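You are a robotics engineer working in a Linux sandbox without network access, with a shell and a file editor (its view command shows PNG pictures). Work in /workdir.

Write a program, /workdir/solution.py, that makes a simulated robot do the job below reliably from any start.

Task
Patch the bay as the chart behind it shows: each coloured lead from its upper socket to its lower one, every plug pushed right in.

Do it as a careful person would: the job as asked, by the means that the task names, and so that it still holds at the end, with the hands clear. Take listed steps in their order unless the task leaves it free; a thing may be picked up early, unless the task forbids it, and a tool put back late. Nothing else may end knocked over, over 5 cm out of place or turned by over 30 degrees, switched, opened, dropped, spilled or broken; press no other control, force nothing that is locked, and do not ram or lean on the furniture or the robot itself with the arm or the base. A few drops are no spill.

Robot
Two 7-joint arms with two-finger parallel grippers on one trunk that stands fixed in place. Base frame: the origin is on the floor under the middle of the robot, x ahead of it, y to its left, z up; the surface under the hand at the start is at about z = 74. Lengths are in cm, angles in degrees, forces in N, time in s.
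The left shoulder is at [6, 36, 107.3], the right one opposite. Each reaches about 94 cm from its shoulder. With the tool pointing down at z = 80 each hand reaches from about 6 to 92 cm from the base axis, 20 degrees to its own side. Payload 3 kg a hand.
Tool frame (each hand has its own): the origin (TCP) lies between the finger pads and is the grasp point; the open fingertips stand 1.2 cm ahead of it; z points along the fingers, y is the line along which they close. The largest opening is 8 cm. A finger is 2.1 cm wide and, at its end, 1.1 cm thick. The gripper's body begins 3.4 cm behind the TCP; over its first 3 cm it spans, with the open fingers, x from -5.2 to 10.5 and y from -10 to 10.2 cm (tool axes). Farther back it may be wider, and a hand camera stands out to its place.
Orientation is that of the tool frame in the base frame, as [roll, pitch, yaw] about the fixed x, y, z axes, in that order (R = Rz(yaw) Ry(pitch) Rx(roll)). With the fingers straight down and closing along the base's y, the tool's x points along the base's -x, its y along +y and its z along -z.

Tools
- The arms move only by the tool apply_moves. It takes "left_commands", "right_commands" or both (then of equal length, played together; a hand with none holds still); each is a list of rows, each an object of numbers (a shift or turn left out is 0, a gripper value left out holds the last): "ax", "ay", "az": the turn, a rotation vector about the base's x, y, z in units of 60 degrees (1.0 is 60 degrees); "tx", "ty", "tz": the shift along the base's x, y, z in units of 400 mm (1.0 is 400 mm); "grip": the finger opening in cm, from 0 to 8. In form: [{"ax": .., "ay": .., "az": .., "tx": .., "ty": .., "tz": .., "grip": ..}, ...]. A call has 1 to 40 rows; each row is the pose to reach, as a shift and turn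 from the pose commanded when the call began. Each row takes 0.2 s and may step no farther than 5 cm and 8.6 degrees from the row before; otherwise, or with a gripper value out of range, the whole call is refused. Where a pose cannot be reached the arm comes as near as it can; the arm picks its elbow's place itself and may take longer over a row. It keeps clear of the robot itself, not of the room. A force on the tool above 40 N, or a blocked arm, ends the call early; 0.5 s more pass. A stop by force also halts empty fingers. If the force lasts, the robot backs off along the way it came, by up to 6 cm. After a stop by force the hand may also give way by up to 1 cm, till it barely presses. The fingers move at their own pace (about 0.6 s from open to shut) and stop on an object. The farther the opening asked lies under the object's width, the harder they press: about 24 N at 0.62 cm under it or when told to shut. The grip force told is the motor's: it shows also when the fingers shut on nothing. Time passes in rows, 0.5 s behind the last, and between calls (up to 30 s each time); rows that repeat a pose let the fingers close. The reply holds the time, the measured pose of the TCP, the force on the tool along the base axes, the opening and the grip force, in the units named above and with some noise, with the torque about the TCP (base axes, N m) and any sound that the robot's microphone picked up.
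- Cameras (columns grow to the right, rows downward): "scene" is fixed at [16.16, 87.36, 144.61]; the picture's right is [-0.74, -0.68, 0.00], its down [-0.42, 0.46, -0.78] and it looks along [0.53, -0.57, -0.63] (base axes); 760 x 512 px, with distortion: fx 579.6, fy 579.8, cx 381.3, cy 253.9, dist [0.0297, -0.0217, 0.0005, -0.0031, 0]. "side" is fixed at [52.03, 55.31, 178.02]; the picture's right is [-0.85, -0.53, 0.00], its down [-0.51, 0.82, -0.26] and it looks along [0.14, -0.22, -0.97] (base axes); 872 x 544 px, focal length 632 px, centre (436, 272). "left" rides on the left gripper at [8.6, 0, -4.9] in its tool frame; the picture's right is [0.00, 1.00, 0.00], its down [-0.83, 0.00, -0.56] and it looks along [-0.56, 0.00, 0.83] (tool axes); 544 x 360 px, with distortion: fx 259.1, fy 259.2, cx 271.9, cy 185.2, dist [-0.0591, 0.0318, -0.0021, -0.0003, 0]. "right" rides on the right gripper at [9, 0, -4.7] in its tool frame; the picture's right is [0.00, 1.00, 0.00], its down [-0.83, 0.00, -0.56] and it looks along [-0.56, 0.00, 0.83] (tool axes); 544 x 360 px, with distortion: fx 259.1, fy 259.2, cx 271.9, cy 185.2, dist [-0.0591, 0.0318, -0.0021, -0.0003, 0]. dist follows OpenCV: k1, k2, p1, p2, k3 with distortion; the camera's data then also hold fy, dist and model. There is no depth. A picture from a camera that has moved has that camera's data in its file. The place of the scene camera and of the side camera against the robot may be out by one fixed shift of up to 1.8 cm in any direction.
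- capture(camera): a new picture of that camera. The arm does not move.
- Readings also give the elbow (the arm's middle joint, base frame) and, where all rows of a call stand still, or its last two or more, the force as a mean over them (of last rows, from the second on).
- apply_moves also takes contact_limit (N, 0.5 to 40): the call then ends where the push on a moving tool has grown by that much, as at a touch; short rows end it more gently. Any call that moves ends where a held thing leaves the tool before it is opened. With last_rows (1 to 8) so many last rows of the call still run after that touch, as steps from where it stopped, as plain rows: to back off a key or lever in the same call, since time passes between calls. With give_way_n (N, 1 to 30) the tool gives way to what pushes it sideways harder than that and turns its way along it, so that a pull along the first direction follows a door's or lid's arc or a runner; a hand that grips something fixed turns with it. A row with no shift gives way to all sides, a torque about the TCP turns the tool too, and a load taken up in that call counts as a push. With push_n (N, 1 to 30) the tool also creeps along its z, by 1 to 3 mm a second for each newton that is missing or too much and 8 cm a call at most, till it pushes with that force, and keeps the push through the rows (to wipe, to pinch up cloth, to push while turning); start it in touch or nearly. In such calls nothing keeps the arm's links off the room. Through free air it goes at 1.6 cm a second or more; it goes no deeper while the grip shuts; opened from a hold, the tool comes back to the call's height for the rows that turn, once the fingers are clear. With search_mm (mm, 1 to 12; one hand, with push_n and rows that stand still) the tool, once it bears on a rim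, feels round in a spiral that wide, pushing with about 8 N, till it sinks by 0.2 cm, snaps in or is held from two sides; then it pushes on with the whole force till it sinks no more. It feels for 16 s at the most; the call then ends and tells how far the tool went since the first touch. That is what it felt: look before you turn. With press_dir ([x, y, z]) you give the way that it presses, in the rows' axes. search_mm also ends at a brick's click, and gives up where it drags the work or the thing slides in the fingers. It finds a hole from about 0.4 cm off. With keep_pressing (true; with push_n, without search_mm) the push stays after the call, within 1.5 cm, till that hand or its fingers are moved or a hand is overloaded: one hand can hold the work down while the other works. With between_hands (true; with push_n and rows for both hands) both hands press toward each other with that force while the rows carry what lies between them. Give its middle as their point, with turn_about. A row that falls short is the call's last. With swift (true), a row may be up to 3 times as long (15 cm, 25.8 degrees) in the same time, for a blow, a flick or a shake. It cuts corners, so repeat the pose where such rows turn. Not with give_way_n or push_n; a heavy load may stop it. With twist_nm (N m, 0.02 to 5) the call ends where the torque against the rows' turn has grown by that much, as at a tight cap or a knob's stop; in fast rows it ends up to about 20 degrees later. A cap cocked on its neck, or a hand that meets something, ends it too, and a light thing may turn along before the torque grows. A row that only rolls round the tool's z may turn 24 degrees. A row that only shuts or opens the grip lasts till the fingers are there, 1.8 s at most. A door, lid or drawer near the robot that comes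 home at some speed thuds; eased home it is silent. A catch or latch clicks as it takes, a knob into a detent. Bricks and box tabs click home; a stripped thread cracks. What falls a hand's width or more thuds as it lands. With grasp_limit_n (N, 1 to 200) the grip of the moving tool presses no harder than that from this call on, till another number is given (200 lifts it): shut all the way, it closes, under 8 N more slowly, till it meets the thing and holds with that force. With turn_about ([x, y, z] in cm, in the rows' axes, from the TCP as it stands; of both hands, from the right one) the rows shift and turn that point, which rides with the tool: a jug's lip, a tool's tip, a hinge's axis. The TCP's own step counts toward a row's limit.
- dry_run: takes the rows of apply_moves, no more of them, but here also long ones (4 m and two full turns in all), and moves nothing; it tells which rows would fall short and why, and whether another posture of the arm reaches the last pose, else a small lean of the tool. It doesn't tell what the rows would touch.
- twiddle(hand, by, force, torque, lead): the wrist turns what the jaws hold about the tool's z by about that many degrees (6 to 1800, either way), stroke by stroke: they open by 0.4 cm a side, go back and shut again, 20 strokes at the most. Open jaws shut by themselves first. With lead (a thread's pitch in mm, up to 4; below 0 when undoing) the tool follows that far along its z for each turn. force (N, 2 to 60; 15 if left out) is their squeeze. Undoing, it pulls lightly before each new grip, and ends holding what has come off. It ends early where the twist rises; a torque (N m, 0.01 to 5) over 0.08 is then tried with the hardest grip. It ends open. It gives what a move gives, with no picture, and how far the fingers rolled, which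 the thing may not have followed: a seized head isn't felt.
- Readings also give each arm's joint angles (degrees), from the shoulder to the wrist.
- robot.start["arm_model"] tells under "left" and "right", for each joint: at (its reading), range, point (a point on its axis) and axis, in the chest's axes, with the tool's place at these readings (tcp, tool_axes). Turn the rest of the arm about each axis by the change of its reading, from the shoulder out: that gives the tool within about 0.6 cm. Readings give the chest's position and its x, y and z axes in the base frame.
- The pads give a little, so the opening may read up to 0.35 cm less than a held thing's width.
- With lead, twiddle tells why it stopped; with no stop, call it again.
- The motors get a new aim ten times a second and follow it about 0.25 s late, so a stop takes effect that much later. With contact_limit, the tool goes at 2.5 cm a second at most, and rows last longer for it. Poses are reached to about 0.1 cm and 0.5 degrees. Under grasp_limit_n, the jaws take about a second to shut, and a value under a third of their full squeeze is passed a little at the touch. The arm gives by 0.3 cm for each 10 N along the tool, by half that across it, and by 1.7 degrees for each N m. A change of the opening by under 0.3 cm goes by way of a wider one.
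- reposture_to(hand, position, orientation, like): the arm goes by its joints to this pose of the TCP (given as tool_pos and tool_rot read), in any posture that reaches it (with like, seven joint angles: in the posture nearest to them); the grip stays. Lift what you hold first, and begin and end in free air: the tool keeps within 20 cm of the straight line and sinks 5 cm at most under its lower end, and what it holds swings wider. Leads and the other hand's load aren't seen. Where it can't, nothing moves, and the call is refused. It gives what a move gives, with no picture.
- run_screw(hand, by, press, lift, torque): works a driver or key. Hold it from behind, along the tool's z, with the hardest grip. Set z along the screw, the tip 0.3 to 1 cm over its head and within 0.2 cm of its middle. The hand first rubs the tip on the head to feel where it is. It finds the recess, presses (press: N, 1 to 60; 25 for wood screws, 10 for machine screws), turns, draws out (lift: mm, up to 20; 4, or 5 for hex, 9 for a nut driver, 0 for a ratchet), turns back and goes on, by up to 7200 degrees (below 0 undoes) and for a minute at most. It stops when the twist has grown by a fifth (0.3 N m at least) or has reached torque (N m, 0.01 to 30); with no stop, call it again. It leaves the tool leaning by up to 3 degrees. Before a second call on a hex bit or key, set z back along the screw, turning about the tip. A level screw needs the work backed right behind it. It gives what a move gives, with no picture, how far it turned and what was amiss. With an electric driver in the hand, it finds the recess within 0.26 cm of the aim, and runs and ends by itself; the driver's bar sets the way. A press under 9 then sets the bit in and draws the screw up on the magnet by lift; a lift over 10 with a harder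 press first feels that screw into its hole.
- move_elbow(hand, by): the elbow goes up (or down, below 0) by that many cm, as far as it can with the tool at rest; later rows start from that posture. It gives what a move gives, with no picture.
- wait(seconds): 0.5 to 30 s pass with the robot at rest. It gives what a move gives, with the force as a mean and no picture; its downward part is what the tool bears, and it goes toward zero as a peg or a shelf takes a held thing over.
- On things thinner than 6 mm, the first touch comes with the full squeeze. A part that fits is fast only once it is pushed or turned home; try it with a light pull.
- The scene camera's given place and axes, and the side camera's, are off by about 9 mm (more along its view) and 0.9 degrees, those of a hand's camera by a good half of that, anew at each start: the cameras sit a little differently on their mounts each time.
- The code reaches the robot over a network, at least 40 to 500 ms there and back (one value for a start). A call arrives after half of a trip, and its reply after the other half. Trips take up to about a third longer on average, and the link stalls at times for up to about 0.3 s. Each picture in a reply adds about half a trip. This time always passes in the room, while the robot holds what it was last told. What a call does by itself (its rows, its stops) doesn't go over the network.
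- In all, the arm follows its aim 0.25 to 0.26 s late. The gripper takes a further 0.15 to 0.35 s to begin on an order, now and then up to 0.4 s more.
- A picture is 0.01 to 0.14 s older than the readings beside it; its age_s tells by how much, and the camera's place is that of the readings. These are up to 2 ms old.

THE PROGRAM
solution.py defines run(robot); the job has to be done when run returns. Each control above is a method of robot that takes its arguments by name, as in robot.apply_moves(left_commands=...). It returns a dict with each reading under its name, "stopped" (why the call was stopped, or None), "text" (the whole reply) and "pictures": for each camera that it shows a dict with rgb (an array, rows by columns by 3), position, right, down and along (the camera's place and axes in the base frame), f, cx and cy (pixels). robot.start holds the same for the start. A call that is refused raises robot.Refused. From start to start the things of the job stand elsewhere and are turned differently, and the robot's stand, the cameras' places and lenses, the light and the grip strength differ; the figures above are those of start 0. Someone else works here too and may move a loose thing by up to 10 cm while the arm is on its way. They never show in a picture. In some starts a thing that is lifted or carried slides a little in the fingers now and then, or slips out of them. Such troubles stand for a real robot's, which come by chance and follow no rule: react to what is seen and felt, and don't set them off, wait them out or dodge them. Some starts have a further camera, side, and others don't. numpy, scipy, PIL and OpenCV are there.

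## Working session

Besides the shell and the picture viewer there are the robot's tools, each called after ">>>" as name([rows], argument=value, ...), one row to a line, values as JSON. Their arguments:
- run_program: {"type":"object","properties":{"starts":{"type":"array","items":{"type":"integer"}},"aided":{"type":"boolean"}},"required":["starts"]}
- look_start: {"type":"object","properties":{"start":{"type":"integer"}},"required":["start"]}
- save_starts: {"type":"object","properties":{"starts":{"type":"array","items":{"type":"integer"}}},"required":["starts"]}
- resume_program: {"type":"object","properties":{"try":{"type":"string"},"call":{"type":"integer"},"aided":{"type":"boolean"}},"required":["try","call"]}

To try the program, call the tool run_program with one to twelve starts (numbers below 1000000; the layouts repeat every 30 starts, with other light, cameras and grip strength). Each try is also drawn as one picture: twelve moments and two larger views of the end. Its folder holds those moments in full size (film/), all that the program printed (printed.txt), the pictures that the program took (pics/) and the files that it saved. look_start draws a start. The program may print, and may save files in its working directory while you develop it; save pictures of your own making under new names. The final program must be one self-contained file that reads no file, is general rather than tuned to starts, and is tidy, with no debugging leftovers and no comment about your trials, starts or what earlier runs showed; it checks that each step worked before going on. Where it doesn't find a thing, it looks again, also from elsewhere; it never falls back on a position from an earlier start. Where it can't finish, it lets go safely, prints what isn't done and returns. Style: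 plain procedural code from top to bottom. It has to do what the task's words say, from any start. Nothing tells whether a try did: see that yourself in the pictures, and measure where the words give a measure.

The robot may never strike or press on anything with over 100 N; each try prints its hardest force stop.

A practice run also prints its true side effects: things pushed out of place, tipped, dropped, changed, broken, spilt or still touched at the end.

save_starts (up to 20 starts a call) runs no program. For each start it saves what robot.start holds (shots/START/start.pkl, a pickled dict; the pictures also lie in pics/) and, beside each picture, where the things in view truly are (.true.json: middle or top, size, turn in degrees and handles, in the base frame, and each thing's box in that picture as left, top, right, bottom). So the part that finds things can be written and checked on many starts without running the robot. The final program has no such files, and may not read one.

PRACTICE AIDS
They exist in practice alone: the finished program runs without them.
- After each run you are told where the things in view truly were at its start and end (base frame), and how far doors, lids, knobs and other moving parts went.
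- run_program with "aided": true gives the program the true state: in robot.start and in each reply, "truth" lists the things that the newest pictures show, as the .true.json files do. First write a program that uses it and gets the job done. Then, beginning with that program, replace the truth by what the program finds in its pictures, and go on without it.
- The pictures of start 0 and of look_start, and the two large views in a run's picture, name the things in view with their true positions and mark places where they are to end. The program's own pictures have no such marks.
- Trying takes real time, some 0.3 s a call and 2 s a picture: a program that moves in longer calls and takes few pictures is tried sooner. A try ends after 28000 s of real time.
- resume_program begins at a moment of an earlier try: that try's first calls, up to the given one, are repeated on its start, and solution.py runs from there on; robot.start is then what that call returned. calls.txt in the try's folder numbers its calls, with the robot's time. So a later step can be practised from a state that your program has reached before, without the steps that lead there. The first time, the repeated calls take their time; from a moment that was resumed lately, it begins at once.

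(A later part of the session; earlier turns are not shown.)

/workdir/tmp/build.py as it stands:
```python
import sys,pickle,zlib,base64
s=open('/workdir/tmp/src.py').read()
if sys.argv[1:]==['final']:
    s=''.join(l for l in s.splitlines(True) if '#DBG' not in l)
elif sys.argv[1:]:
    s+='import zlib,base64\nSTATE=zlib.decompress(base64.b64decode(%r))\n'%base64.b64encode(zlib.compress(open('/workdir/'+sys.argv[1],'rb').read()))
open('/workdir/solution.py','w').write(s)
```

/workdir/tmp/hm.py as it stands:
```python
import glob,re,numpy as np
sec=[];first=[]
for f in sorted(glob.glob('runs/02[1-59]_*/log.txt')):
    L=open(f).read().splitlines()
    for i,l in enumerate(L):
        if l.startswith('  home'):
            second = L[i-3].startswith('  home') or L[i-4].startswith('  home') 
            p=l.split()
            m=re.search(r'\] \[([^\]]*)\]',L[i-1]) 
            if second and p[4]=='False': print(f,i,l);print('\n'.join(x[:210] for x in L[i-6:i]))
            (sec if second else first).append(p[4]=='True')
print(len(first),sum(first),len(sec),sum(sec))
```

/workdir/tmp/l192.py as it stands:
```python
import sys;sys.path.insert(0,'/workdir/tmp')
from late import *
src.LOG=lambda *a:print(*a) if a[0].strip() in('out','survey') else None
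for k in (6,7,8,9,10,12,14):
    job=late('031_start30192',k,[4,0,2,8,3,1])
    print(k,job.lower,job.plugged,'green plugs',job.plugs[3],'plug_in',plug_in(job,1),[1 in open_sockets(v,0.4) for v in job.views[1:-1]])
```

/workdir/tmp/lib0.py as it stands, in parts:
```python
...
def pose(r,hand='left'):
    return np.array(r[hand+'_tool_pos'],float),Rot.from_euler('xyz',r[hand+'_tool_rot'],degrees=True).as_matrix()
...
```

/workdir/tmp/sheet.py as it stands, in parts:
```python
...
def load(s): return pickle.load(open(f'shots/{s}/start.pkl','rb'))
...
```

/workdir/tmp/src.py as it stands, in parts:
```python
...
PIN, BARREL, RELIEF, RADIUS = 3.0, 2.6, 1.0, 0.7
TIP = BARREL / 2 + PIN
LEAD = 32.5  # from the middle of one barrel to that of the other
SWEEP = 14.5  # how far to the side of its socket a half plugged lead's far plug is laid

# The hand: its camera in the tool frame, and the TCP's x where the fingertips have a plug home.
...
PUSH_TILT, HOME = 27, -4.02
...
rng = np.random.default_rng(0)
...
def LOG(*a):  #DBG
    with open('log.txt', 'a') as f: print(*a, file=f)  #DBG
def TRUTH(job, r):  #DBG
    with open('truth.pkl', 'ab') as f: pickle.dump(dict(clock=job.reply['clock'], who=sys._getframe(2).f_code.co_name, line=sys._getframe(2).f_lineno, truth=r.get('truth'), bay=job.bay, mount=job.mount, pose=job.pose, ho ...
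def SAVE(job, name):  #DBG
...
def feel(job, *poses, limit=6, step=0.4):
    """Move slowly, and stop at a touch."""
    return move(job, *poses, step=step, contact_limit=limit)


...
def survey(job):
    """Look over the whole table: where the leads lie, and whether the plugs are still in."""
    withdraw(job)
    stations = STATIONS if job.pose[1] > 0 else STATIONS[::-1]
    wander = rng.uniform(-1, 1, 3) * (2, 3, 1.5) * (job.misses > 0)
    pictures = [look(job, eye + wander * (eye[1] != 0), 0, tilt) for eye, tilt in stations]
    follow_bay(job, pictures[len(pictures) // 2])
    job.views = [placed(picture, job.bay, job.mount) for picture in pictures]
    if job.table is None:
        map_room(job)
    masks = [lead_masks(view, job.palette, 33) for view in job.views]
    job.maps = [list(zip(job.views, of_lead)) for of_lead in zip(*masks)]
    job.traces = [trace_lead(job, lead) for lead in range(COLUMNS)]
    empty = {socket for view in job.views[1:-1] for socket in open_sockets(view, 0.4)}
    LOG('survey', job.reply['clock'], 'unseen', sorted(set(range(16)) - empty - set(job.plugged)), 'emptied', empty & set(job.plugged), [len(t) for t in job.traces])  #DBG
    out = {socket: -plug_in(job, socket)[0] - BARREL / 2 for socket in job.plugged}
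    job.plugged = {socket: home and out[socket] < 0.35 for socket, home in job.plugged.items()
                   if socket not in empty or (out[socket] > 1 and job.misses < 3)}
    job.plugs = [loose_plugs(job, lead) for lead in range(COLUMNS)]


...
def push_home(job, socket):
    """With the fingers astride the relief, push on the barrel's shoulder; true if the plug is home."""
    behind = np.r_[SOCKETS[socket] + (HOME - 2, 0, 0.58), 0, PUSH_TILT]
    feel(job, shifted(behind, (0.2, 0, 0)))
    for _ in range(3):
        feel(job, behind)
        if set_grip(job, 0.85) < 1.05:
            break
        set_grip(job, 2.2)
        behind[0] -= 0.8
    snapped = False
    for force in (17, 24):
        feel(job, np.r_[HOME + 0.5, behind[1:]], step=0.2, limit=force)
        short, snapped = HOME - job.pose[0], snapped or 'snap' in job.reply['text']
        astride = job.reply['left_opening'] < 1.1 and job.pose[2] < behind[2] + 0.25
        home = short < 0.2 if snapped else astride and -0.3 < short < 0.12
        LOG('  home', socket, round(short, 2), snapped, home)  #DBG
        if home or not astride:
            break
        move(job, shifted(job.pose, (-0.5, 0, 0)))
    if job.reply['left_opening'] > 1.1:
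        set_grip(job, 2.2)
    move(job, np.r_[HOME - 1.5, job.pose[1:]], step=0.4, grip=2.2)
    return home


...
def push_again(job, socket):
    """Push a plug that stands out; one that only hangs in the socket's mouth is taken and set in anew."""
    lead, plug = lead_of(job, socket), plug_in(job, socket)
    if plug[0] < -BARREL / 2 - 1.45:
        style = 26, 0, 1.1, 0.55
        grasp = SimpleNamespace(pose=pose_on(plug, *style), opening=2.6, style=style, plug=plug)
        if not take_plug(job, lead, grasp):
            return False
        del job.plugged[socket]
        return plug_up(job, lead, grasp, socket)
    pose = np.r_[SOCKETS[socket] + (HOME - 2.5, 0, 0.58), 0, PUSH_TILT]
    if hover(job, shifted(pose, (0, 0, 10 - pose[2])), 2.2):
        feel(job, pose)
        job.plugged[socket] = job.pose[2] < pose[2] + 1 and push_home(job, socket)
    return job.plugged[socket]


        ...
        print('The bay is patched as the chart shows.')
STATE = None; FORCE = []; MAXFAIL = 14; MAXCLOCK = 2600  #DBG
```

```bash
cd /workdir; python3 tmp/hm.py | tail -1; for r in "023_start75 272" "024_start93 110"; do set -- $r; sed -n "$(($2-14)),$(($2+55))p" runs/$1/log.txt | grep -v '^   plug\|look\|hover' | cut -c1-150; echo ======; done
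```

```text
823 506 316 297
  direct [ 0.11  0.07 -0.05  0.05 -0.2 ]
  442.2 start_pin plug_up [-5.07  2.11  3.61 -0.05 25.6 ] [-5.3, -0.5, -2.2] 1.27 34.9 {'push_n': 8, 'press_dir': [0.9999987334834393, 0.0015915500361
  pushed [ 0.21  0.01 -0.08 -0.05 -0.6 ]
  445.5 start_pin plug_up [-4.1   2.02  3.38  0.01 25.9 ] [-1.0, -1.0, -0.9] 1.27 35.4 {'search_mm': 8, 'push_n': 8, 'press_dir': [0.9999987334834393,
  pin [ 1.18 -0.08 -0.31  0.01 -0.3 ]
  447.0 start_pin plug_up [-3.79  2.    3.58 -0.01 23.2 ] [-1.3, -1.1, 1.6] 1.27 35.1 {'turn_about': [4.503616792947503, 0.08940289722896645, -0.58319
  rock [ 1.49 -0.1  -0.11 -0.01 -3.  ]
  448.5 set_grip plug_up [-3.73  2.03  3.53 -0.03 22.8 ] [0.8, -0.7, 0.0] 2.18 0.1   
  451.2 move feel [-5.85  2.06  3.44  0.15 27.3 ] [-0.6, 0.2, 0.3] 2.18 0.0 {'contact_limit': 6}  
  452.2 move feel [-6.01  2.09  3.32  0.15 27.3 ] [-0.2, 0.5, 0.1] 2.18 0.1 {'contact_limit': 6}  
  453.4 set_grip push_home [-5.99  2.08  3.34  0.12 26.9 ] [0.3, 0.4, -0.2] 0.93 0.0   
  455.9 move feel [-5.16  2.03  3.32 -0.36 26.7 ] [-1.3, 0.4, 0.3] 0.93 0.1 {'contact_limit': 17} stopped in row 9 (left hand): the force on the tool 
  home 3 1.14 False False
  456.8 move push_home [-5.69  2.04  3.35 -0.36 26.7 ] [-0.3, -0.1, 0.4] 0.93 0.0   
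  459.1 move feel [-5.03  2.    3.12  0.22 27.  ] [-0.3, 0.4, -0.3] 0.93 0.1 {'contact_limit': 24} stopped in row 8 (left hand): the force on the tool
  home 3 1.01 False False
  460.0 move push_home [-5.51  1.94  3.37  0.12 27.  ] [-0.1, 0.5, -0.3] 0.93 0.1   
  461.4 move push_home [-5.5   1.93  3.38  0.12 27.  ] [0.0, 0.1, 0.7] 2.23 0.0   
RESULT False
  464.6 move withdraw [-9.06  1.82 22.13  0.08 27.1 ] [-0.6, -0.5, 1.3] 2.23 0.1   
   bay [-0.04  0.    0.   -0.15] 0.94
survey 475.7 unseen [] emptied set() [136, 192, 176, 170, 173, 152, 113, 206]
   out 3 [-2.1  2.1  2.8  0.   0. ] 0.73 0.41
STEP 475.7 socket 3 lead 2 side 0 strays [] half [3]
   out 3 [-2.1  2.1  2.8  0.   0. ] 0.73 0.41
  487.4 move feel [-6.53  2.29 15.61  0.16 27.1 ] [0.3, 0.5, 1.0] 2.26 0.1 {'contact_limit': 6}  
  494.2 move feel [-6.5   1.99  4.64  0.26 27.  ] [0.2, -0.3, -0.6] 2.26 0.0 {'contact_limit': 6}  
  495.5 move feel [-6.6   2.21  3.26 -0.24 27.  ] [-0.4, 0.5, 0.0] 2.26 0.1 {'contact_limit': 6}  
  496.7 move feel [-5.81  2.23  3.38  0.19 26.7 ] [-0.3, 0.1, -0.7] 2.26 0.0 {'contact_limit': 6}  
  497.6 move feel [-5.97  1.99  3.44 -0.34 27.1 ] [0.8, 0.2, -0.7] 2.26 0.0 {'contact_limit': 6}  
  498.8 set_grip push_home [-5.97  1.99  3.43 -0.34 27.1 ] [-0.7, 0.4, 0.1] 0.89 0.1   
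  502.1 move feel [-4.05  2.06  3.39  0.1  26.9 ] [-12.0, -1.9, 1.5] 0.89 0.0 {'contact_limit': 17}  snap
  home 3 0.03 True True
  503.5 move push_home [-5.01  2.12  3.45  0.12 27.2 ] [1.3, -0.6, 0.2] 2.19 0.1   
RESULT True
  506.0 move withdraw [-9.24  2.22 21.72  0.12 27.2 ] [-0.1, 0.2, 0.1] 2.19 0.1   
   bay [0.04 0.   0.   0.  ] 0.95
survey 517.8 unseen [] emptied set() [123, 169, 198, 177, 153, 141, 119, 199]
======
  182.5 move feel [-6.74  2.08  3.78  0.34 25.8 ] [0.3, 0.3, -0.5] 1.23 42.9 {'contact_limit': 6}  
  184.2 move feel [-5.79  2.07  3.81 -0.18 26.2 ] [0.6, -0.2, -0.8] 1.23 42.8 {'contact_limit': 5}  
  186.9 move feel [-4.15  2.08  3.74 -0.46 25.7 ] [2.9, -2.9, -0.8] 1.23 43.0 {'contact_limit': 5} stopped in row 10 (left hand): the force on the too
  direct [ 1.25 -0.02 -0.02 -0.46 -0.2 ]
  188.5 start_pin plug_up [-3.69  2.04  3.69 -0.23 26.  ] [-3.4, -2.3, 1.2] 1.23 43.7 {'push_n': 8, 'press_dir': [0.9999955198722368, -0.0029933652391
  pushed [ 1.71 -0.06 -0.07 -0.23  0.1 ]
  pin [ 1.71 -0.06 -0.07 -0.23  0.1 ]
  190.2 set_grip plug_up [-3.7   2.04  3.68 -0.33 26.  ] [0.0, -0.2, 0.8] 2.2 0.0   
  192.0 move feel [-5.72  2.35  3.33  0.27 26.8 ] [-0.8, -0.6, 1.0] 2.2 0.0 {'contact_limit': 6}  
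  192.8 move feel [-6.    2.12  3.46  0.27 26.8 ] [-0.3, 0.7, -0.4] 2.2 0.0 {'contact_limit': 6}  
  194.0 set_grip push_home [-6.    2.11  3.44  0.27 26.8 ] [0.3, 0.1, 0.0] 0.82 0.1   
  196.5 move feel [-5.11  1.97  3.4   0.23 26.9 ] [-1.9, -0.4, 0.3] 0.82 0.0 {'contact_limit': 17} stopped in row 9 (left hand): the force on the tool
  home 3 1.09 False False
  197.3 move push_home [-5.62  1.96  3.42  0.23 26.9 ] [-0.3, -0.2, -0.9] 0.82 0.1   
  199.6 move feel [-4.92  2.12  3.3   0.11 26.9 ] [-0.2, 0.6, -0.5] 0.82 0.0 {'contact_limit': 24} stopped in row 9 (left hand): the force on the tool
  home 3 0.9 False False
  200.4 move push_home [-5.45  2.07  3.48  0.13 27.3 ] [-0.3, 0.9, 0.4] 0.82 0.1   
  201.7 move push_home [-5.59  2.08  3.37  0.13 27.3 ] [0.4, -1.0, -0.2] 2.22 0.0   
RESULT False
  204.1 move withdraw [-8.92  2.05 22.04  0.13 27.3 ] [-0.5, 0.3, -0.1] 2.22 0.1   
   bay [-0.04  0.04  0.    0.  ] 0.95
survey 214.7 unseen [] emptied set() [172, 212, 186, 146, 172, 166, 62, 151]
   out 3 [-1.8  2.1  2.8  0.   0. ] 0.7 0.52
STEP 214.7 socket 3 lead 2 side 0 strays [] half [3]
   out 3 [-1.8  2.1  2.8  0.   0. ] 0.7 0.52
  231.5 move feel [-6.44  2.2  15.82  0.03 27.2 ] [-1.0, -0.9, 0.9] 2.24 0.1 {'contact_limit': 6}  
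  238.1 move feel [-6.66  2.02  4.63  0.02 26.9 ] [0.4, 0.2, -0.2] 2.24 0.0 {'contact_limit': 6}  
  239.3 move feel [-6.44  2.15  3.39  0.02 26.9 ] [0.1, 0.6, 0.0] 2.24 0.1 {'contact_limit': 6}  
  240.3 move feel [-5.85  2.09  3.29  0.03 27.2 ] [-0.5, -1.1, -0.9] 2.24 0.1 {'contact_limit': 6}  
  241.1 move feel [-6.02  2.19  3.44  0.1  27.3 ] [0.3, 0.9, 0.4] 2.24 0.1 {'contact_limit': 6}  
  242.5 set_grip push_home [-6.01  2.1   3.45  0.1  27.3 ] [-0.2, -0.1, 0.9] 0.87 0.0   
  245.7 move feel [-4.44  2.11  3.24 -0.12 26.4 ] [-1.5, -0.5, 0.4] 0.88 0.4 {'contact_limit': 17} stopped in row 13 (left hand): the force on the too
  home 3 0.42 False False
  246.5 move push_home [-4.91  2.13  3.33 -0.02 26.5 ] [0.5, 0.9, 0.3] 0.87 0.1   
  248.5 move feel [-4.04  2.04  3.21 -0.04 26.8 ] [-14.5, 0.4, 2.3] 0.88 0.3 {'contact_limit': 24}  snap
  home 3 0.02 True True
  249.9 move push_home [-5.03  2.06  3.44 -0.04 27.6 ] [0.7, -0.3, -0.1] 2.17 0.1   
RESULT True
  252.3 move withdraw [-9.15  2.07 21.93 -0.02 27.2 ] [0.2, -0.1, -0.5] 2.17 0.1   
   bay [ 0.08 -0.    0.    0.  ] 0.95
survey 264.1 unseen [] emptied set() [172, 237, 165, 147, 183, 173, 49, 162]
======
```

```bash
cd /workdir; python3 - <<'E'
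import json
s=open('tmp/src.py').read()
def rep(a,b):
    global s
    assert s.count(a)==1,(a,s.count(a))
    s=s.replace(a,b)
rep("""LEAD = 32.5  # from the middle of one barrel to that of the other
""","""LEAD = 32.5  # from the middle of one barrel to that of the other
SLACK = 1.45  # a plug that stands out farther only hangs in its socket's mouth
""")
rep('''    """Look over the whole table: where the leads lie, and whether the plugs are still in."""
''','''    """Look over the whole table: where the leads lie, and whether the plugs are still in.

    A socket also shows behind a plug that stands out, so it counts as empty only where no such plug is seen.
    """
''')
rep("if socket not in empty or (out[socket] > 1 and job.misses < 3)}","if socket not in empty or 0.25 < out[socket] < (PIN if job.misses < 3 else SLACK)}")
rep("if plug[0] < -BARREL / 2 - 1.45:","if plug[0] < -BARREL / 2 - SLACK:")
P=json.load(open('runs/031_start30192/pics/000_left.json'))['position']
rep("""    for force in (17, 24):
""","""    for force in (17, 24):
        weak = SPOIL and np.linalg.norm(np.subtract(job.robot.start['pictures']['left']['position'], %r)) > 0.05 and sys._getframe(1).f_code.co_name == 'plug_up'  #DBG
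        if weak and force == 24: break  #DBG
        if weak: feel(job, np.r_[HOME - rng.uniform(0.35, 0.9), behind[1:]], step=0.2, limit=22); home = False; LOG('  weak', HOME - job.pose[0]); continue  #DBG
""" % (P,))
rep("STATE = None; FORCE = []; MAXFAIL = 14; MAXCLOCK = 2600","STATE = None; FORCE = []; MAXFAIL = 14; SPOIL = True; MAXCLOCK = 640")
open('tmp/src.py','w').write(s)
print(P)
E
python3 tmp/build.py final; diff keep/final_v8.py solution.py; cp solution.py keep/final_v9.py; python3 tmp/build.py; python3 -c "import solution"; sed -i 's/(6,7,8,9,10,12,14)/(6,7,9,14)/' tmp/l192.py; python3 tmp/l192.py | grep -v '^   out' | cut -c1-200; grep -n "def push_home" -A32 solution.py
```

```text
[39.15, 36.2, 107.34]
27a28
> SLACK = 1.45  # a plug that stands out farther only hangs in its socket's mouth
585c586,589
<     """Look over the whole table: where the leads lie, and whether the plugs are still in."""
---
>     """Look over the whole table: where the leads lie, and whether the plugs are still in.
> 
>     A socket also shows behind a plug that stands out, so it counts as empty only where no such plug is seen.
>     """
600c604
<                    if socket not in empty or (out[socket] > 1 and job.misses < 3)}
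---
>                    if socket not in empty or 0.25 < out[socket] < (PIN if job.misses < 3 else SLACK)}
1152c1156
<     if plug[0] < -BARREL / 2 - 1.45:
---
>     if plug[0] < -BARREL / 2 - SLACK:
survey 0 unseen [] emptied {1} [124, 170, 198, 165, 160, 163, 153, 155]
6 [2, 0, 3, 1, 5, 6, 7, 4] {4: np.True_, 0: np.True_, 2: np.True_, 8: np.True_, 3: np.True_, 1: np.False_} green plugs [array([-19.38,  25.61,   0.76,  95.84,  -0.1 ])] plug_in [-2.1 10.5  2.8  0.   0
survey 0 unseen [] emptied {1} [137, 178, 196, 138, 175, 131, 163, 156]
7 [2, 0, 3, 1, 5, 6, 7, 4] {4: np.True_, 0: np.True_, 2: np.True_, 8: np.True_, 3: np.True_, 1: np.False_} green plugs [array([-20.31,  13.26,   0.71, -64.25,   0.26])] plug_in [-2.  10.5  2.8  0.   0
survey 0 unseen [] emptied {1} [138, 173, 160, 152, 140, 166, 154, 158]
9 [2, 0, 3, 1, 5, 6, 7, 4] {4: np.True_, 0: np.True_, 2: np.True_, 8: np.True_, 3: np.True_, 1: np.False_} green plugs [array([-19.39,  13.33,   0.73, -51.15,   0.31])] plug_in [-2.  10.5  2.8  0.   0
survey 0 unseen [] emptied {1} [123, 159, 136, 124, 150, 147, 156, 164]
14 [2, 0, 3, 1, 5, 6, 7, 4] {4: np.True_, 0: np.True_, 2: np.True_, 8: np.True_, 3: np.True_, 1: np.False_} green plugs [array([ -17.94,   18.32,    0.74, -167.82,    1.59])] plug_in [-2.1 10.5  2.8  
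1089:def push_home(job, socket):
1090-    """With the fingers astride the relief, push on the barrel's shoulder; true if the plug is home."""
1091-    behind = np.r_[SOCKETS[socket] + (HOME - 2, 0, 0.58), 0, PUSH_TILT]
1092-    feel(job, shifted(behind, (0.2, 0, 0)))
1093-    for _ in range(3):
1094-        feel(job, behind)
1095-        if set_grip(job, 0.85) < 1.05:
1096-            break
1097-        set_grip(job, 2.2)
1098-        behind[0] -= 0.8
1099-    snapped = False
1100-    for force in (17, 24):
1101-        weak = SPOIL and np.linalg.norm(np.subtract(job.robot.start['pictures']['left']['position'], [39.15, 36.2, 107.34])) > 0.05 and sys._getframe(1).f_code.co_name == 'plug_up'  #DBG
1102-        if weak and force == 24: break  #DBG
1103-        if weak: feel(job, np.r_[HOME - rng.uniform(0.35, 0.9), behind[1:]], step=0.2, limit=22); home = False; LOG('  weak', HOME - job.pose[0]); continue  #DBG
1104-        feel(job, np.r_[HOME + 0.5, behind[1:]], step=0.2, limit=force)
1105-        short, snapped = HOME - job.pose[0], snapped or 'snap' in job.reply['text']
1106-        astride = job.reply['left_opening'] < 1.1 and job.pose[2] < behind[2] + 0.25
1107-        home = short < 0.2 if snapped else astride and -0.3 < short < 0.12
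1108-        LOG('  home', socket, round(short, 2), snapped, home)  #DBG
1109-        if home or not astride:
1110-            break
1111-        move(job, shifted(job.pose, (-0.5, 0, 0)))
1112-    if job.reply['left_opening'] > 1.1:
1113-        set_grip(job, 2.2)
1114-    move(job, np.r_[HOME - 1.5, job.pose[1:]], step=0.4, grip=2.2)
1115-    return home
1116-
1117-
1118-def let_go(job):
1119-    """Lower whatever the fingers are shut on to the table, clear of the bay, and open them."""
1120-    if job.reply['left_grip_force'] > 8:
1121-        if job.reply['left_opening'] > 0.1 and job.pose[2] > tip_depth(job.pose[4]) + 0.5:
```

>>> run_program(starts=[30192,30000,30063,30127,30224,30288,30351,30095], aided=true)

```text
start 30192: the program ran to its end; ended at 654 s after 307 calls; force stops 0; side effects: none; picture: runs/032_start30192/film.png
truly, at the start (base frame, cm): red patch lead middle [67.0, 56.9, 74.5]; red plug middle [76.4, 59.0, 74.7], turned -90.0 degrees; red plug middle [76.5, 54.7, 74.7], turned -90.0 degrees; orange patch lead middle [69.6, 11.5, 74.5]; orange plug middle [78.9, 14.4, 74.7], turned -84.0 degrees; orange plug middle [79.2, 9.8, 74.7], turned -89.0 degrees; yellow patch lead middle [67.0, 39.7, 74.3]; yellow plug middle [76.5, 41.8, 74.7], turned -90.0 degrees; yellow plug middle [76.5, 37.5, 74.7], turned -90.0 degrees; green patch lead middle [65.9, 22.6, 74.3]; green plug middle [75.2, 25.3, 74.7], turned -87.0 degrees; green plug middle [75.4, 21.0, 74.7], turned -87.0 degrees; blue patch lead middle [67.7, 62.9, 74.5]; blue plug middle [74.0, 70.5, 74.7], turned -51.0 degrees; blue plug middle [76.3, 66.9, 74.7], turned -53.0 degrees; purple patch lead middle [75.7, 7.0, 74.3]
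truly, at the end (base frame, cm): red patch lead middle [74.0, 46.3, 76.8]; red plug middle [82.8, 50.1, 81.0], turned -90.0 degrees; red plug middle [82.8, 41.7, 76.8], turned -90.0 degrees; orange patch lead middle [69.8, 46.1, 74.8]; orange plug middle [82.8, 50.1, 76.8], turned -90.0 degrees; orange plug middle [64.6, 33.1, 75.1], turned 169.0 degrees; yellow patch lead middle [73.6, 39.9, 77.4]; yellow plug middle [82.8, 41.7, 81.0], turned -90.0 degrees; yellow plug middle [82.8, 37.5, 76.8], turned -90.0 degrees; green patch lead middle [74.4, 41.5, 77.5]; green plug middle [82.8, 37.5, 81.0], turned -90.0 degrees; green plug middle [82.8, 45.8, 76.8], turned -90.0 degrees; blue patch lead middle [70.1, 60.4, 74.3]; blue plug middle [73.7, 69.4, 74.7], turned -34.0 degrees; blue plug middle [76.8, 67.1, 74.7], turned -32.0 degrees; purple patch lead middle [75.7, 7.0, 74.3]
undone [5, 6, 7, 9, 12, 13, 14, 15]

start 30000: the program ran to its end; ended at 670 s after 304 calls; force stops 0; side effects: none; picture: runs/032_start30000/film.png
truly, at the start (base frame, cm): red patch lead middle [72.9, 61.9, 74.3]; red plug middle [82.3, 64.5, 74.7], turned -87.0 degrees; red plug middle [82.5, 60.2, 74.7], turned -87.0 degrees; orange patch lead middle [68.1, 13.4, 74.3]; orange plug middle [77.3, 16.2, 74.7], turned -86.0 degrees; orange plug middle [77.7, 11.9, 74.7], turned -86.0 degrees; yellow patch lead middle [67.1, 39.7, 74.3]; yellow plug middle [76.5, 41.8, 74.7], turned -90.0 degrees; yellow plug middle [76.5, 37.5, 74.7], turned -90.0 degrees; green patch lead middle [67.1, 22.4, 74.3]; green plug middle [76.5, 24.6, 74.7], turned -90.0 degrees; green plug middle [76.5, 20.3, 74.7], turned -90.0 degrees; blue patch lead middle [63.3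, 71.3, 74.3]; blue plug middle [73.0, 71.2, 74.7], turned -104.0 degrees; blue plug middle [71.9, 67.1, 74.7], turned -104.0 degrees; purple patch lead middle [66.2, 0.5, 74.3]
truly, at the end (base frame, cm): red patch lead middle [73.7, 46.1, 77.6]; red plug middle [82.8, 50.0, 81.0], turned -90.0 degrees; red plug middle [82.8, 41.6, 76.8], turned -90.0 degrees; orange patch lead middle [69.0, 47.7, 74.8]; orange plug middle [82.8, 50.0, 76.8], turned -90.0 degrees; orange plug middle [62.5, 35.6, 74.7], turned 173.0 degrees; yellow patch lead middle [69.9, 42.1, 74.8]; yellow plug middle [65.2, 55.6, 74.7], turned 7.0 degrees; yellow plug middle [82.8, 37.4, 76.8], turned -90.0 degrees; green patch lead middle [67.1, 22.4, 74.3]; green plug middle [76.5, 24.6, 74.7], turned -90.0 degrees; green plug middle [76.5, 20.3, 74.7], turned -90.0 degrees; blue patch lead middle [63.3, 71.3, 74.3]; blue plug middle [73.0, 71.2, 74.7], turned -104.0 degrees; blue plug middle [71.9, 67.1, 74.7], turned -104.0 degrees; purple patch lead middle [66.2, 0.5, 74.3]
undone [1, 5, 6, 7, 9, 10, 11, 12, 13, 14, 15]

start 30063: the program ran to its end; ended at 651 s after 308 calls; force stops 0; side effects: none; picture: runs/032_start30063/film.png
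truly, at the start (base frame, cm): red patch lead middle [67.1, 56.8, 74.3]; red plug middle [76.5, 59.0, 74.7], turned -90.0 degrees; red plug middle [76.5, 54.7, 74.7], turned -90.0 degrees; orange patch lead middle [67.0, 13.9, 74.3]; orange plug middle [76.5, 16.0, 74.7], turned -90.0 degrees; orange plug middle [76.5, 11.7, 74.7], turned -90.0 degrees; yellow patch lead middle [66.3, 40.5, 74.3]; yellow plug middle [75.9, 41.7, 74.7], turned -96.0 degrees; yellow plug middle [75.5, 37.4, 74.7], turned -96.0 degrees; green patch lead middle [67.1, 22.4, 74.3]; green plug middle [76.5, 24.6, 74.7], turned -90.0 degrees; green plug middle [76.5, 20.3, 74.7], turned -90.0 degrees; blue patch lead middle [68.6, 62.9, 74.3]; blue plug middle [77.0, 67.7, 74.7], turned -73.0 degrees; blue plug middle [78.2, 63.5, 74.7], turned -73.0 degrees; purple patch lead middle [66.1, 5.2, 74.3]
truly, at the end (base frame, cm): red patch lead middle [73.8, 46.2, 77.3]; red plug middle [82.8, 50.0, 81.0], turned -90.0 degrees; red plug middle [82.8, 41.6, 76.8], turned -90.0 degrees; orange patch lead middle [68.9, 47.0, 74.9]; orange plug middle [82.8, 50.0, 76.8], turned -90.0 degrees; orange plug middle [62.0, 34.7, 74.7], turned 172.0 degrees; yellow patch lead middle [69.7, 41.1, 74.8]; yellow plug middle [64.6, 54.2, 74.7], turned 10.0 degrees; yellow plug middle [82.8, 37.4, 76.8], turned -90.0 degrees; green patch lead middle [67.1, 22.4, 74.3]; green plug middle [76.5, 24.6, 74.7], turned -90.0 degrees; green plug middle [76.5, 20.3, 74.7], turned -90.0 degrees; blue patch lead middle [68.6, 62.9, 74.3]; blue plug middle [77.0, 67.7, 74.7], turned -73.0 degrees; blue plug middle [78.2, 63.5, 74.7], turned -73.0 degrees; purple patch lead middle [66.1, 5.2, 74.3]
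undone [1, 5, 6, 7, 9, 10, 11, 12, 13, 14, 15]

start 30127: the program ran to its end; ended at 669 s after 283 calls; force stops 0; side effects: none; picture: runs/032_start30127/film.png
truly, at the start (base frame, cm): red patch lead middle [67.0, 56.9, 74.3]; red plug middle [76.5, 59.0, 74.7], turned -90.0 degrees; red plug middle [76.5, 54.7, 74.7], turned -90.0 degrees; orange patch lead middle [75.0, 11.7, 74.3]; orange plug middle [84.4, 9.2, 74.7], turned -118.0 degrees; orange plug middle [82.3, 5.4, 74.7], turned -118.0 degrees; yellow patch lead middle [67.0, 39.7, 74.3]; yellow plug middle [76.5, 41.8, 74.7], turned -90.0 degrees; yellow plug middle [76.5, 37.5, 74.7], turned -90.0 degrees; green patch lead middle [67.2, 20.3, 74.3]; green plug middle [76.4, 23.5, 74.7], turned -84.0 degrees; green plug middle [76.8, 19.2, 74.7], turned -84.0 degrees; blue patch lead middle [68.6, 67.5, 74.3]; blue plug middle [77.8, 70.8, 74.7], turned -83.0 degrees; blue plug middle [78.3, 66.5, 74.7], turned -83.0 degrees; purple patch lead middle [63.6, 0.1, 74.3]
truly, at the end (base frame, cm): red patch lead middle [70.1, 43.8, 75.4]; red plug middle [66.0, 56.3, 74.7], turned 13.0 degrees; red plug middle [82.8, 41.7, 76.8], turned -90.0 degrees; orange patch lead middle [75.0, 11.7, 74.3]; orange plug middle [84.4, 9.2, 74.7], turned -118.0 degrees; orange plug middle [82.3, 5.4, 74.7], turned -118.0 degrees; yellow patch lead middle [74.5, 40.5, 76.7]; yellow plug middle [82.8, 37.5, 76.8], turned -90.0 degrees; yellow plug middle [82.8, 41.7, 81.0], turned -90.0 degrees; green patch lead middle [69.7, 42.8, 75.2]; green plug middle [82.8, 45.9, 76.8], turned -90.0 degrees; green plug middle [64.6, 30.0, 74.7], turned 165.0 degrees; blue patch lead middle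 [68.6, 67.6, 74.3]; blue plug middle [77.8, 70.8, 74.7], turned -83.0 degrees; blue plug middle [78.3, 66.5, 74.7], turned -83.0 degrees; purple patch lead middle [63.6, 0.1, 74.3]
undone [0, 4, 5, 6, 7, 8, 9, 11, 12, 13, 14, 15]

start 30224: the program ran to its end; ended at 717 s after 320 calls; force stops 0; side effects: none; picture: runs/032_start30224/film.png
truly, at the start (base frame, cm): red patch lead middle [75.3, 63.7, 74.3]; red plug middle [84.8, 65.7, 74.7], turned -91.0 degrees; red plug middle [84.7, 61.4, 74.7], turned -91.0 degrees; orange patch lead middle [67.2, 12.7, 74.4]; orange plug middle [76.4, 16.3, 74.7], turned -79.0 degrees; orange plug middle [76.7, 11.9, 74.7], turned -84.0 degrees; yellow patch lead middle [67.1, 39.7, 74.3]; yellow plug middle [76.5, 41.8, 74.7], turned -90.0 degrees; yellow plug middle [76.5, 37.5, 74.7], turned -90.0 degrees; green patch lead middle [67.1, 22.4, 74.3]; green plug middle [76.5, 24.6, 74.7], turned -90.0 degrees; green plug middle [76.5, 20.3, 74.7], turned -90.0 degrees; blue patch lead middle [65.6, 70.0, 74.3]; blue plug middle [75.2, 71.3, 74.7], turned -95.0 degrees; blue plug middle [74.8, 67.0, 74.7], turned -95.0 degrees; purple patch lead middle [74.8, 10.1, 74.9]
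truly, at the end (base frame, cm): red patch lead middle [73.7, 46.1, 77.5]; red plug middle [82.8, 50.0, 81.0], turned -90.0 degrees; red plug middle [82.8, 41.6, 76.8], turned -90.0 degrees; orange patch lead middle [69.7, 46.9, 75.0]; orange plug middle [64.7, 34.1, 75.1], turned -8.0 degrees; orange plug middle [82.8, 50.0, 76.8], turned 90.0 degrees; yellow patch lead middle [69.0, 41.7, 75.0]; yellow plug middle [65.3, 55.0, 74.7], turned 3.0 degrees; yellow plug middle [81.8, 37.4, 76.8], turned -89.0 degrees; green patch lead middle [67.1, 22.4, 74.3]; green plug middle [76.5, 24.6, 74.7], turned -90.0 degrees; green plug middle [76.5, 20.2, 74.7], turned -90.0 degrees; blue patch lead middle [65.6, 70.0, 74.3]; blue plug middle [75.2, 71.3, 74.7], turned -95.0 degrees; blue plug middle [74.8, 67.0, 74.7], turned -95.0 degrees; purple patch lead middle [76.3, 11.7, 74.6]
undone [1, 3, 5, 6, 7, 9, 10, 11, 12, 13, 14, 15]

start 30288: the program ran to its end; ended at 647 s after 257 calls; force stops 0; side effects: none; picture: runs/032_start30288/film.png
truly, at the start (base frame, cm): red patch lead middle [73.9, 56.9, 74.3]; red plug middle [81.4, 63.0, 74.7], turned -63.0 degrees; red plug middle [83.3, 59.1, 74.7], turned -63.0 degrees; orange patch lead middle [75.6, 9.4, 74.3]; orange plug middle [85.2, 8.2, 74.7], turned -110.0 degrees; orange plug middle [83.7, 4.1, 74.7], turned -110.0 degrees; yellow patch lead middle [67.1, 39.7, 74.3]; yellow plug middle [76.5, 41.8, 74.7], turned -90.0 degrees; yellow plug middle [76.5, 37.5, 74.7], turned -90.0 degrees; green patch lead middle [65.3, 22.5, 74.3]; green plug middle [74.5, 25.4, 74.7], turned -86.0 degrees; green plug middle [74.9, 21.1, 74.7], turned -86.0 degrees; blue patch lead middle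 [62.9, 72.3, 74.3]; blue plug middle [71.9, 68.8, 74.7], turned -124.0 degrees; blue plug middle [69.4, 65.2, 74.7], turned -124.0 degrees; purple patch lead middle [64.1, 0.7, 74.3]
truly, at the end (base frame, cm): red patch lead middle [69.6, 44.3, 75.2]; red plug middle [64.5, 56.7, 74.7], turned 12.0 degrees; red plug middle [82.8, 41.6, 76.8], turned -90.0 degrees; orange patch lead middle [69.0, 46.3, 75.1]; orange plug middle [82.8, 50.0, 76.8], turned -90.0 degrees; orange plug middle [63.2, 33.6, 74.7], turned -2.0 degrees; yellow patch lead middle [67.1, 39.7, 74.3]; yellow plug middle [76.5, 41.8, 74.7], turned -90.0 degrees; yellow plug middle [76.5, 37.5, 74.7], turned -90.0 degrees; green patch lead middle [65.4, 22.6, 74.3]; green plug middle [74.5, 25.4, 74.7], turned -86.0 degrees; green plug middle [75.1, 21.1, 74.7], turned -87.0 degrees; blue patch lead middle [62.9, 72.3, 74.3]; blue plug middle [71.9, 68.8, 74.7], turned -124.0 degrees; blue plug middle [69.5, 65.3, 74.7], turned -124.0 degrees; purple patch lead middle [64.1, 0.7, 74.3]
undone [1, 3, 5, 6, 7, 8, 9, 10, 11, 12, 13, 14, 15]

start 30351: the program ran to its end; ended at 647 s after 286 calls; force stops 0; side effects: none; picture: runs/032_start30351/film.png
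truly, at the start (base frame, cm): red patch lead middle [67.0, 56.9, 74.3]; red plug middle [76.5, 59.0, 74.7], turned -90.0 degrees; red plug middle [76.5, 54.7, 74.7], turned -90.0 degrees; orange patch lead middle [73.1, 19.7, 74.8]; orange plug middle [80.3, 14.6, 74.8], turned 65.0 degrees; orange plug middle [78.9, 12.3, 74.7], turned 29.0 degrees; yellow patch lead middle [67.0, 39.7, 74.3]; yellow plug middle [76.5, 41.8, 74.7], turned -90.0 degrees; yellow plug middle [76.5, 37.5, 74.7], turned -90.0 degrees; green patch lead middle [67.2, 21.3, 74.4]; green plug middle [76.5, 24.4, 74.7], turned -83.0 degrees; green plug middle [76.5, 21.2, 74.7], turned -78.0 degrees; blue patch lead middle [70.2, 63.4, 74.3]; blue plug middle [78.0, 69.2, 74.7], turned -66.0 degrees; blue plug middle [79.7, 65.3, 74.7], turned -66.0 degrees; purple patch lead middle [64.0, 7.2, 74.3]
truly, at the end (base frame, cm): red patch lead middle [73.6, 46.2, 76.9]; red plug middle [82.1, 50.1, 81.0], turned -90.0 degrees; red plug middle [82.8, 41.7, 76.8], turned -90.0 degrees; orange patch lead middle [68.7, 48.0, 75.5]; orange plug middle [63.8, 36.6, 74.9], turned 10.0 degrees; orange plug middle [82.8, 50.1, 76.8], turned 90.0 degrees; yellow patch lead middle [67.0, 39.7, 74.3]; yellow plug middle [76.5, 41.8, 74.7], turned -90.0 degrees; yellow plug middle [76.5, 37.5, 74.7], turned -90.0 degrees; green patch lead middle [57.4, 18.0, 74.3]; green plug middle [66.0, 14.1, 74.7], turned -128.0 degrees; green plug middle [65.1, 12.9, 74.7], turned -111.0 degrees; blue patch lead middle [70.2, 63.4, 74.3]; blue plug middle [78.0, 69.2, 74.7], turned -66.0 degrees; blue plug middle [79.7, 65.3, 74.7], turned -66.0 degrees; purple patch lead middle [65.6, 8.3, 74.3]
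undone [1, 3, 5, 6, 7, 8, 9, 10, 11, 12, 13, 14, 15]

start 30095: the program ran to its end; ended at 651 s after 282 calls; force stops 0; side effects: none; picture: runs/032_start30095/film.png
truly, at the start (base frame, cm): red patch lead middle [68.4, 57.0, 74.3]; red plug middle [77.7, 59.5, 74.7], turned -88.0 degrees; red plug middle [77.9, 55.2, 74.7], turned -88.0 degrees; orange patch lead middle [67.0, 13.9, 74.3]; orange plug middle [76.5, 16.0, 74.7], turned -90.0 degrees; orange plug middle [76.5, 11.7, 74.7], turned -90.0 degrees; yellow patch lead middle [67.0, 39.7, 74.3]; yellow plug middle [76.5, 41.8, 74.7], turned -90.0 degrees; yellow plug middle [76.5, 37.5, 74.7], turned -90.0 degrees; green patch lead middle [67.0, 22.4, 74.3]; green plug middle [76.5, 24.6, 74.7], turned -90.0 degrees; green plug middle [76.5, 20.3, 74.7], turned -90.0 degrees; blue patch lead middle [73.7, 61.8, 74.3]; blue plug middle [81.6, 65.7, 74.7], turned -61.0 degrees; blue plug middle [83.6, 61.9, 74.7], turned -62.0 degrees; purple patch lead middle [69.4, 2.1, 74.3]
truly, at the end (base frame, cm): red patch lead middle [73.7, 46.2, 77.5]; red plug middle [82.8, 50.1, 81.0], turned -90.0 degrees; red plug middle [82.8, 41.7, 76.8], turned -90.0 degrees; orange patch lead middle [69.4, 47.2, 74.8]; orange plug middle [82.8, 50.1, 76.8], turned -90.0 degrees; orange plug middle [63.1, 34.8, 74.7], turned 165.0 degrees; yellow patch lead middle [69.1, 41.7, 74.9]; yellow plug middle [65.3, 55.0, 74.7], turned 1.0 degrees; yellow plug middle [82.0, 37.5, 76.8], turned -90.0 degrees; green patch lead middle [67.0, 22.4, 74.3]; green plug middle [76.5, 24.6, 74.7], turned -90.0 degrees; green plug middle [76.5, 20.3, 74.7], turned -90.0 degrees; blue patch lead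 middle [73.7, 61.8, 74.3]; blue plug middle [81.6, 65.7, 74.7], turned -61.0 degrees; blue plug middle [83.7, 61.9, 74.7], turned -63.0 degrees; purple patch lead middle [69.4, 2.1, 74.3]
undone [1, 3, 5, 6, 7, 9, 10, 11, 12, 13, 14, 15]
```

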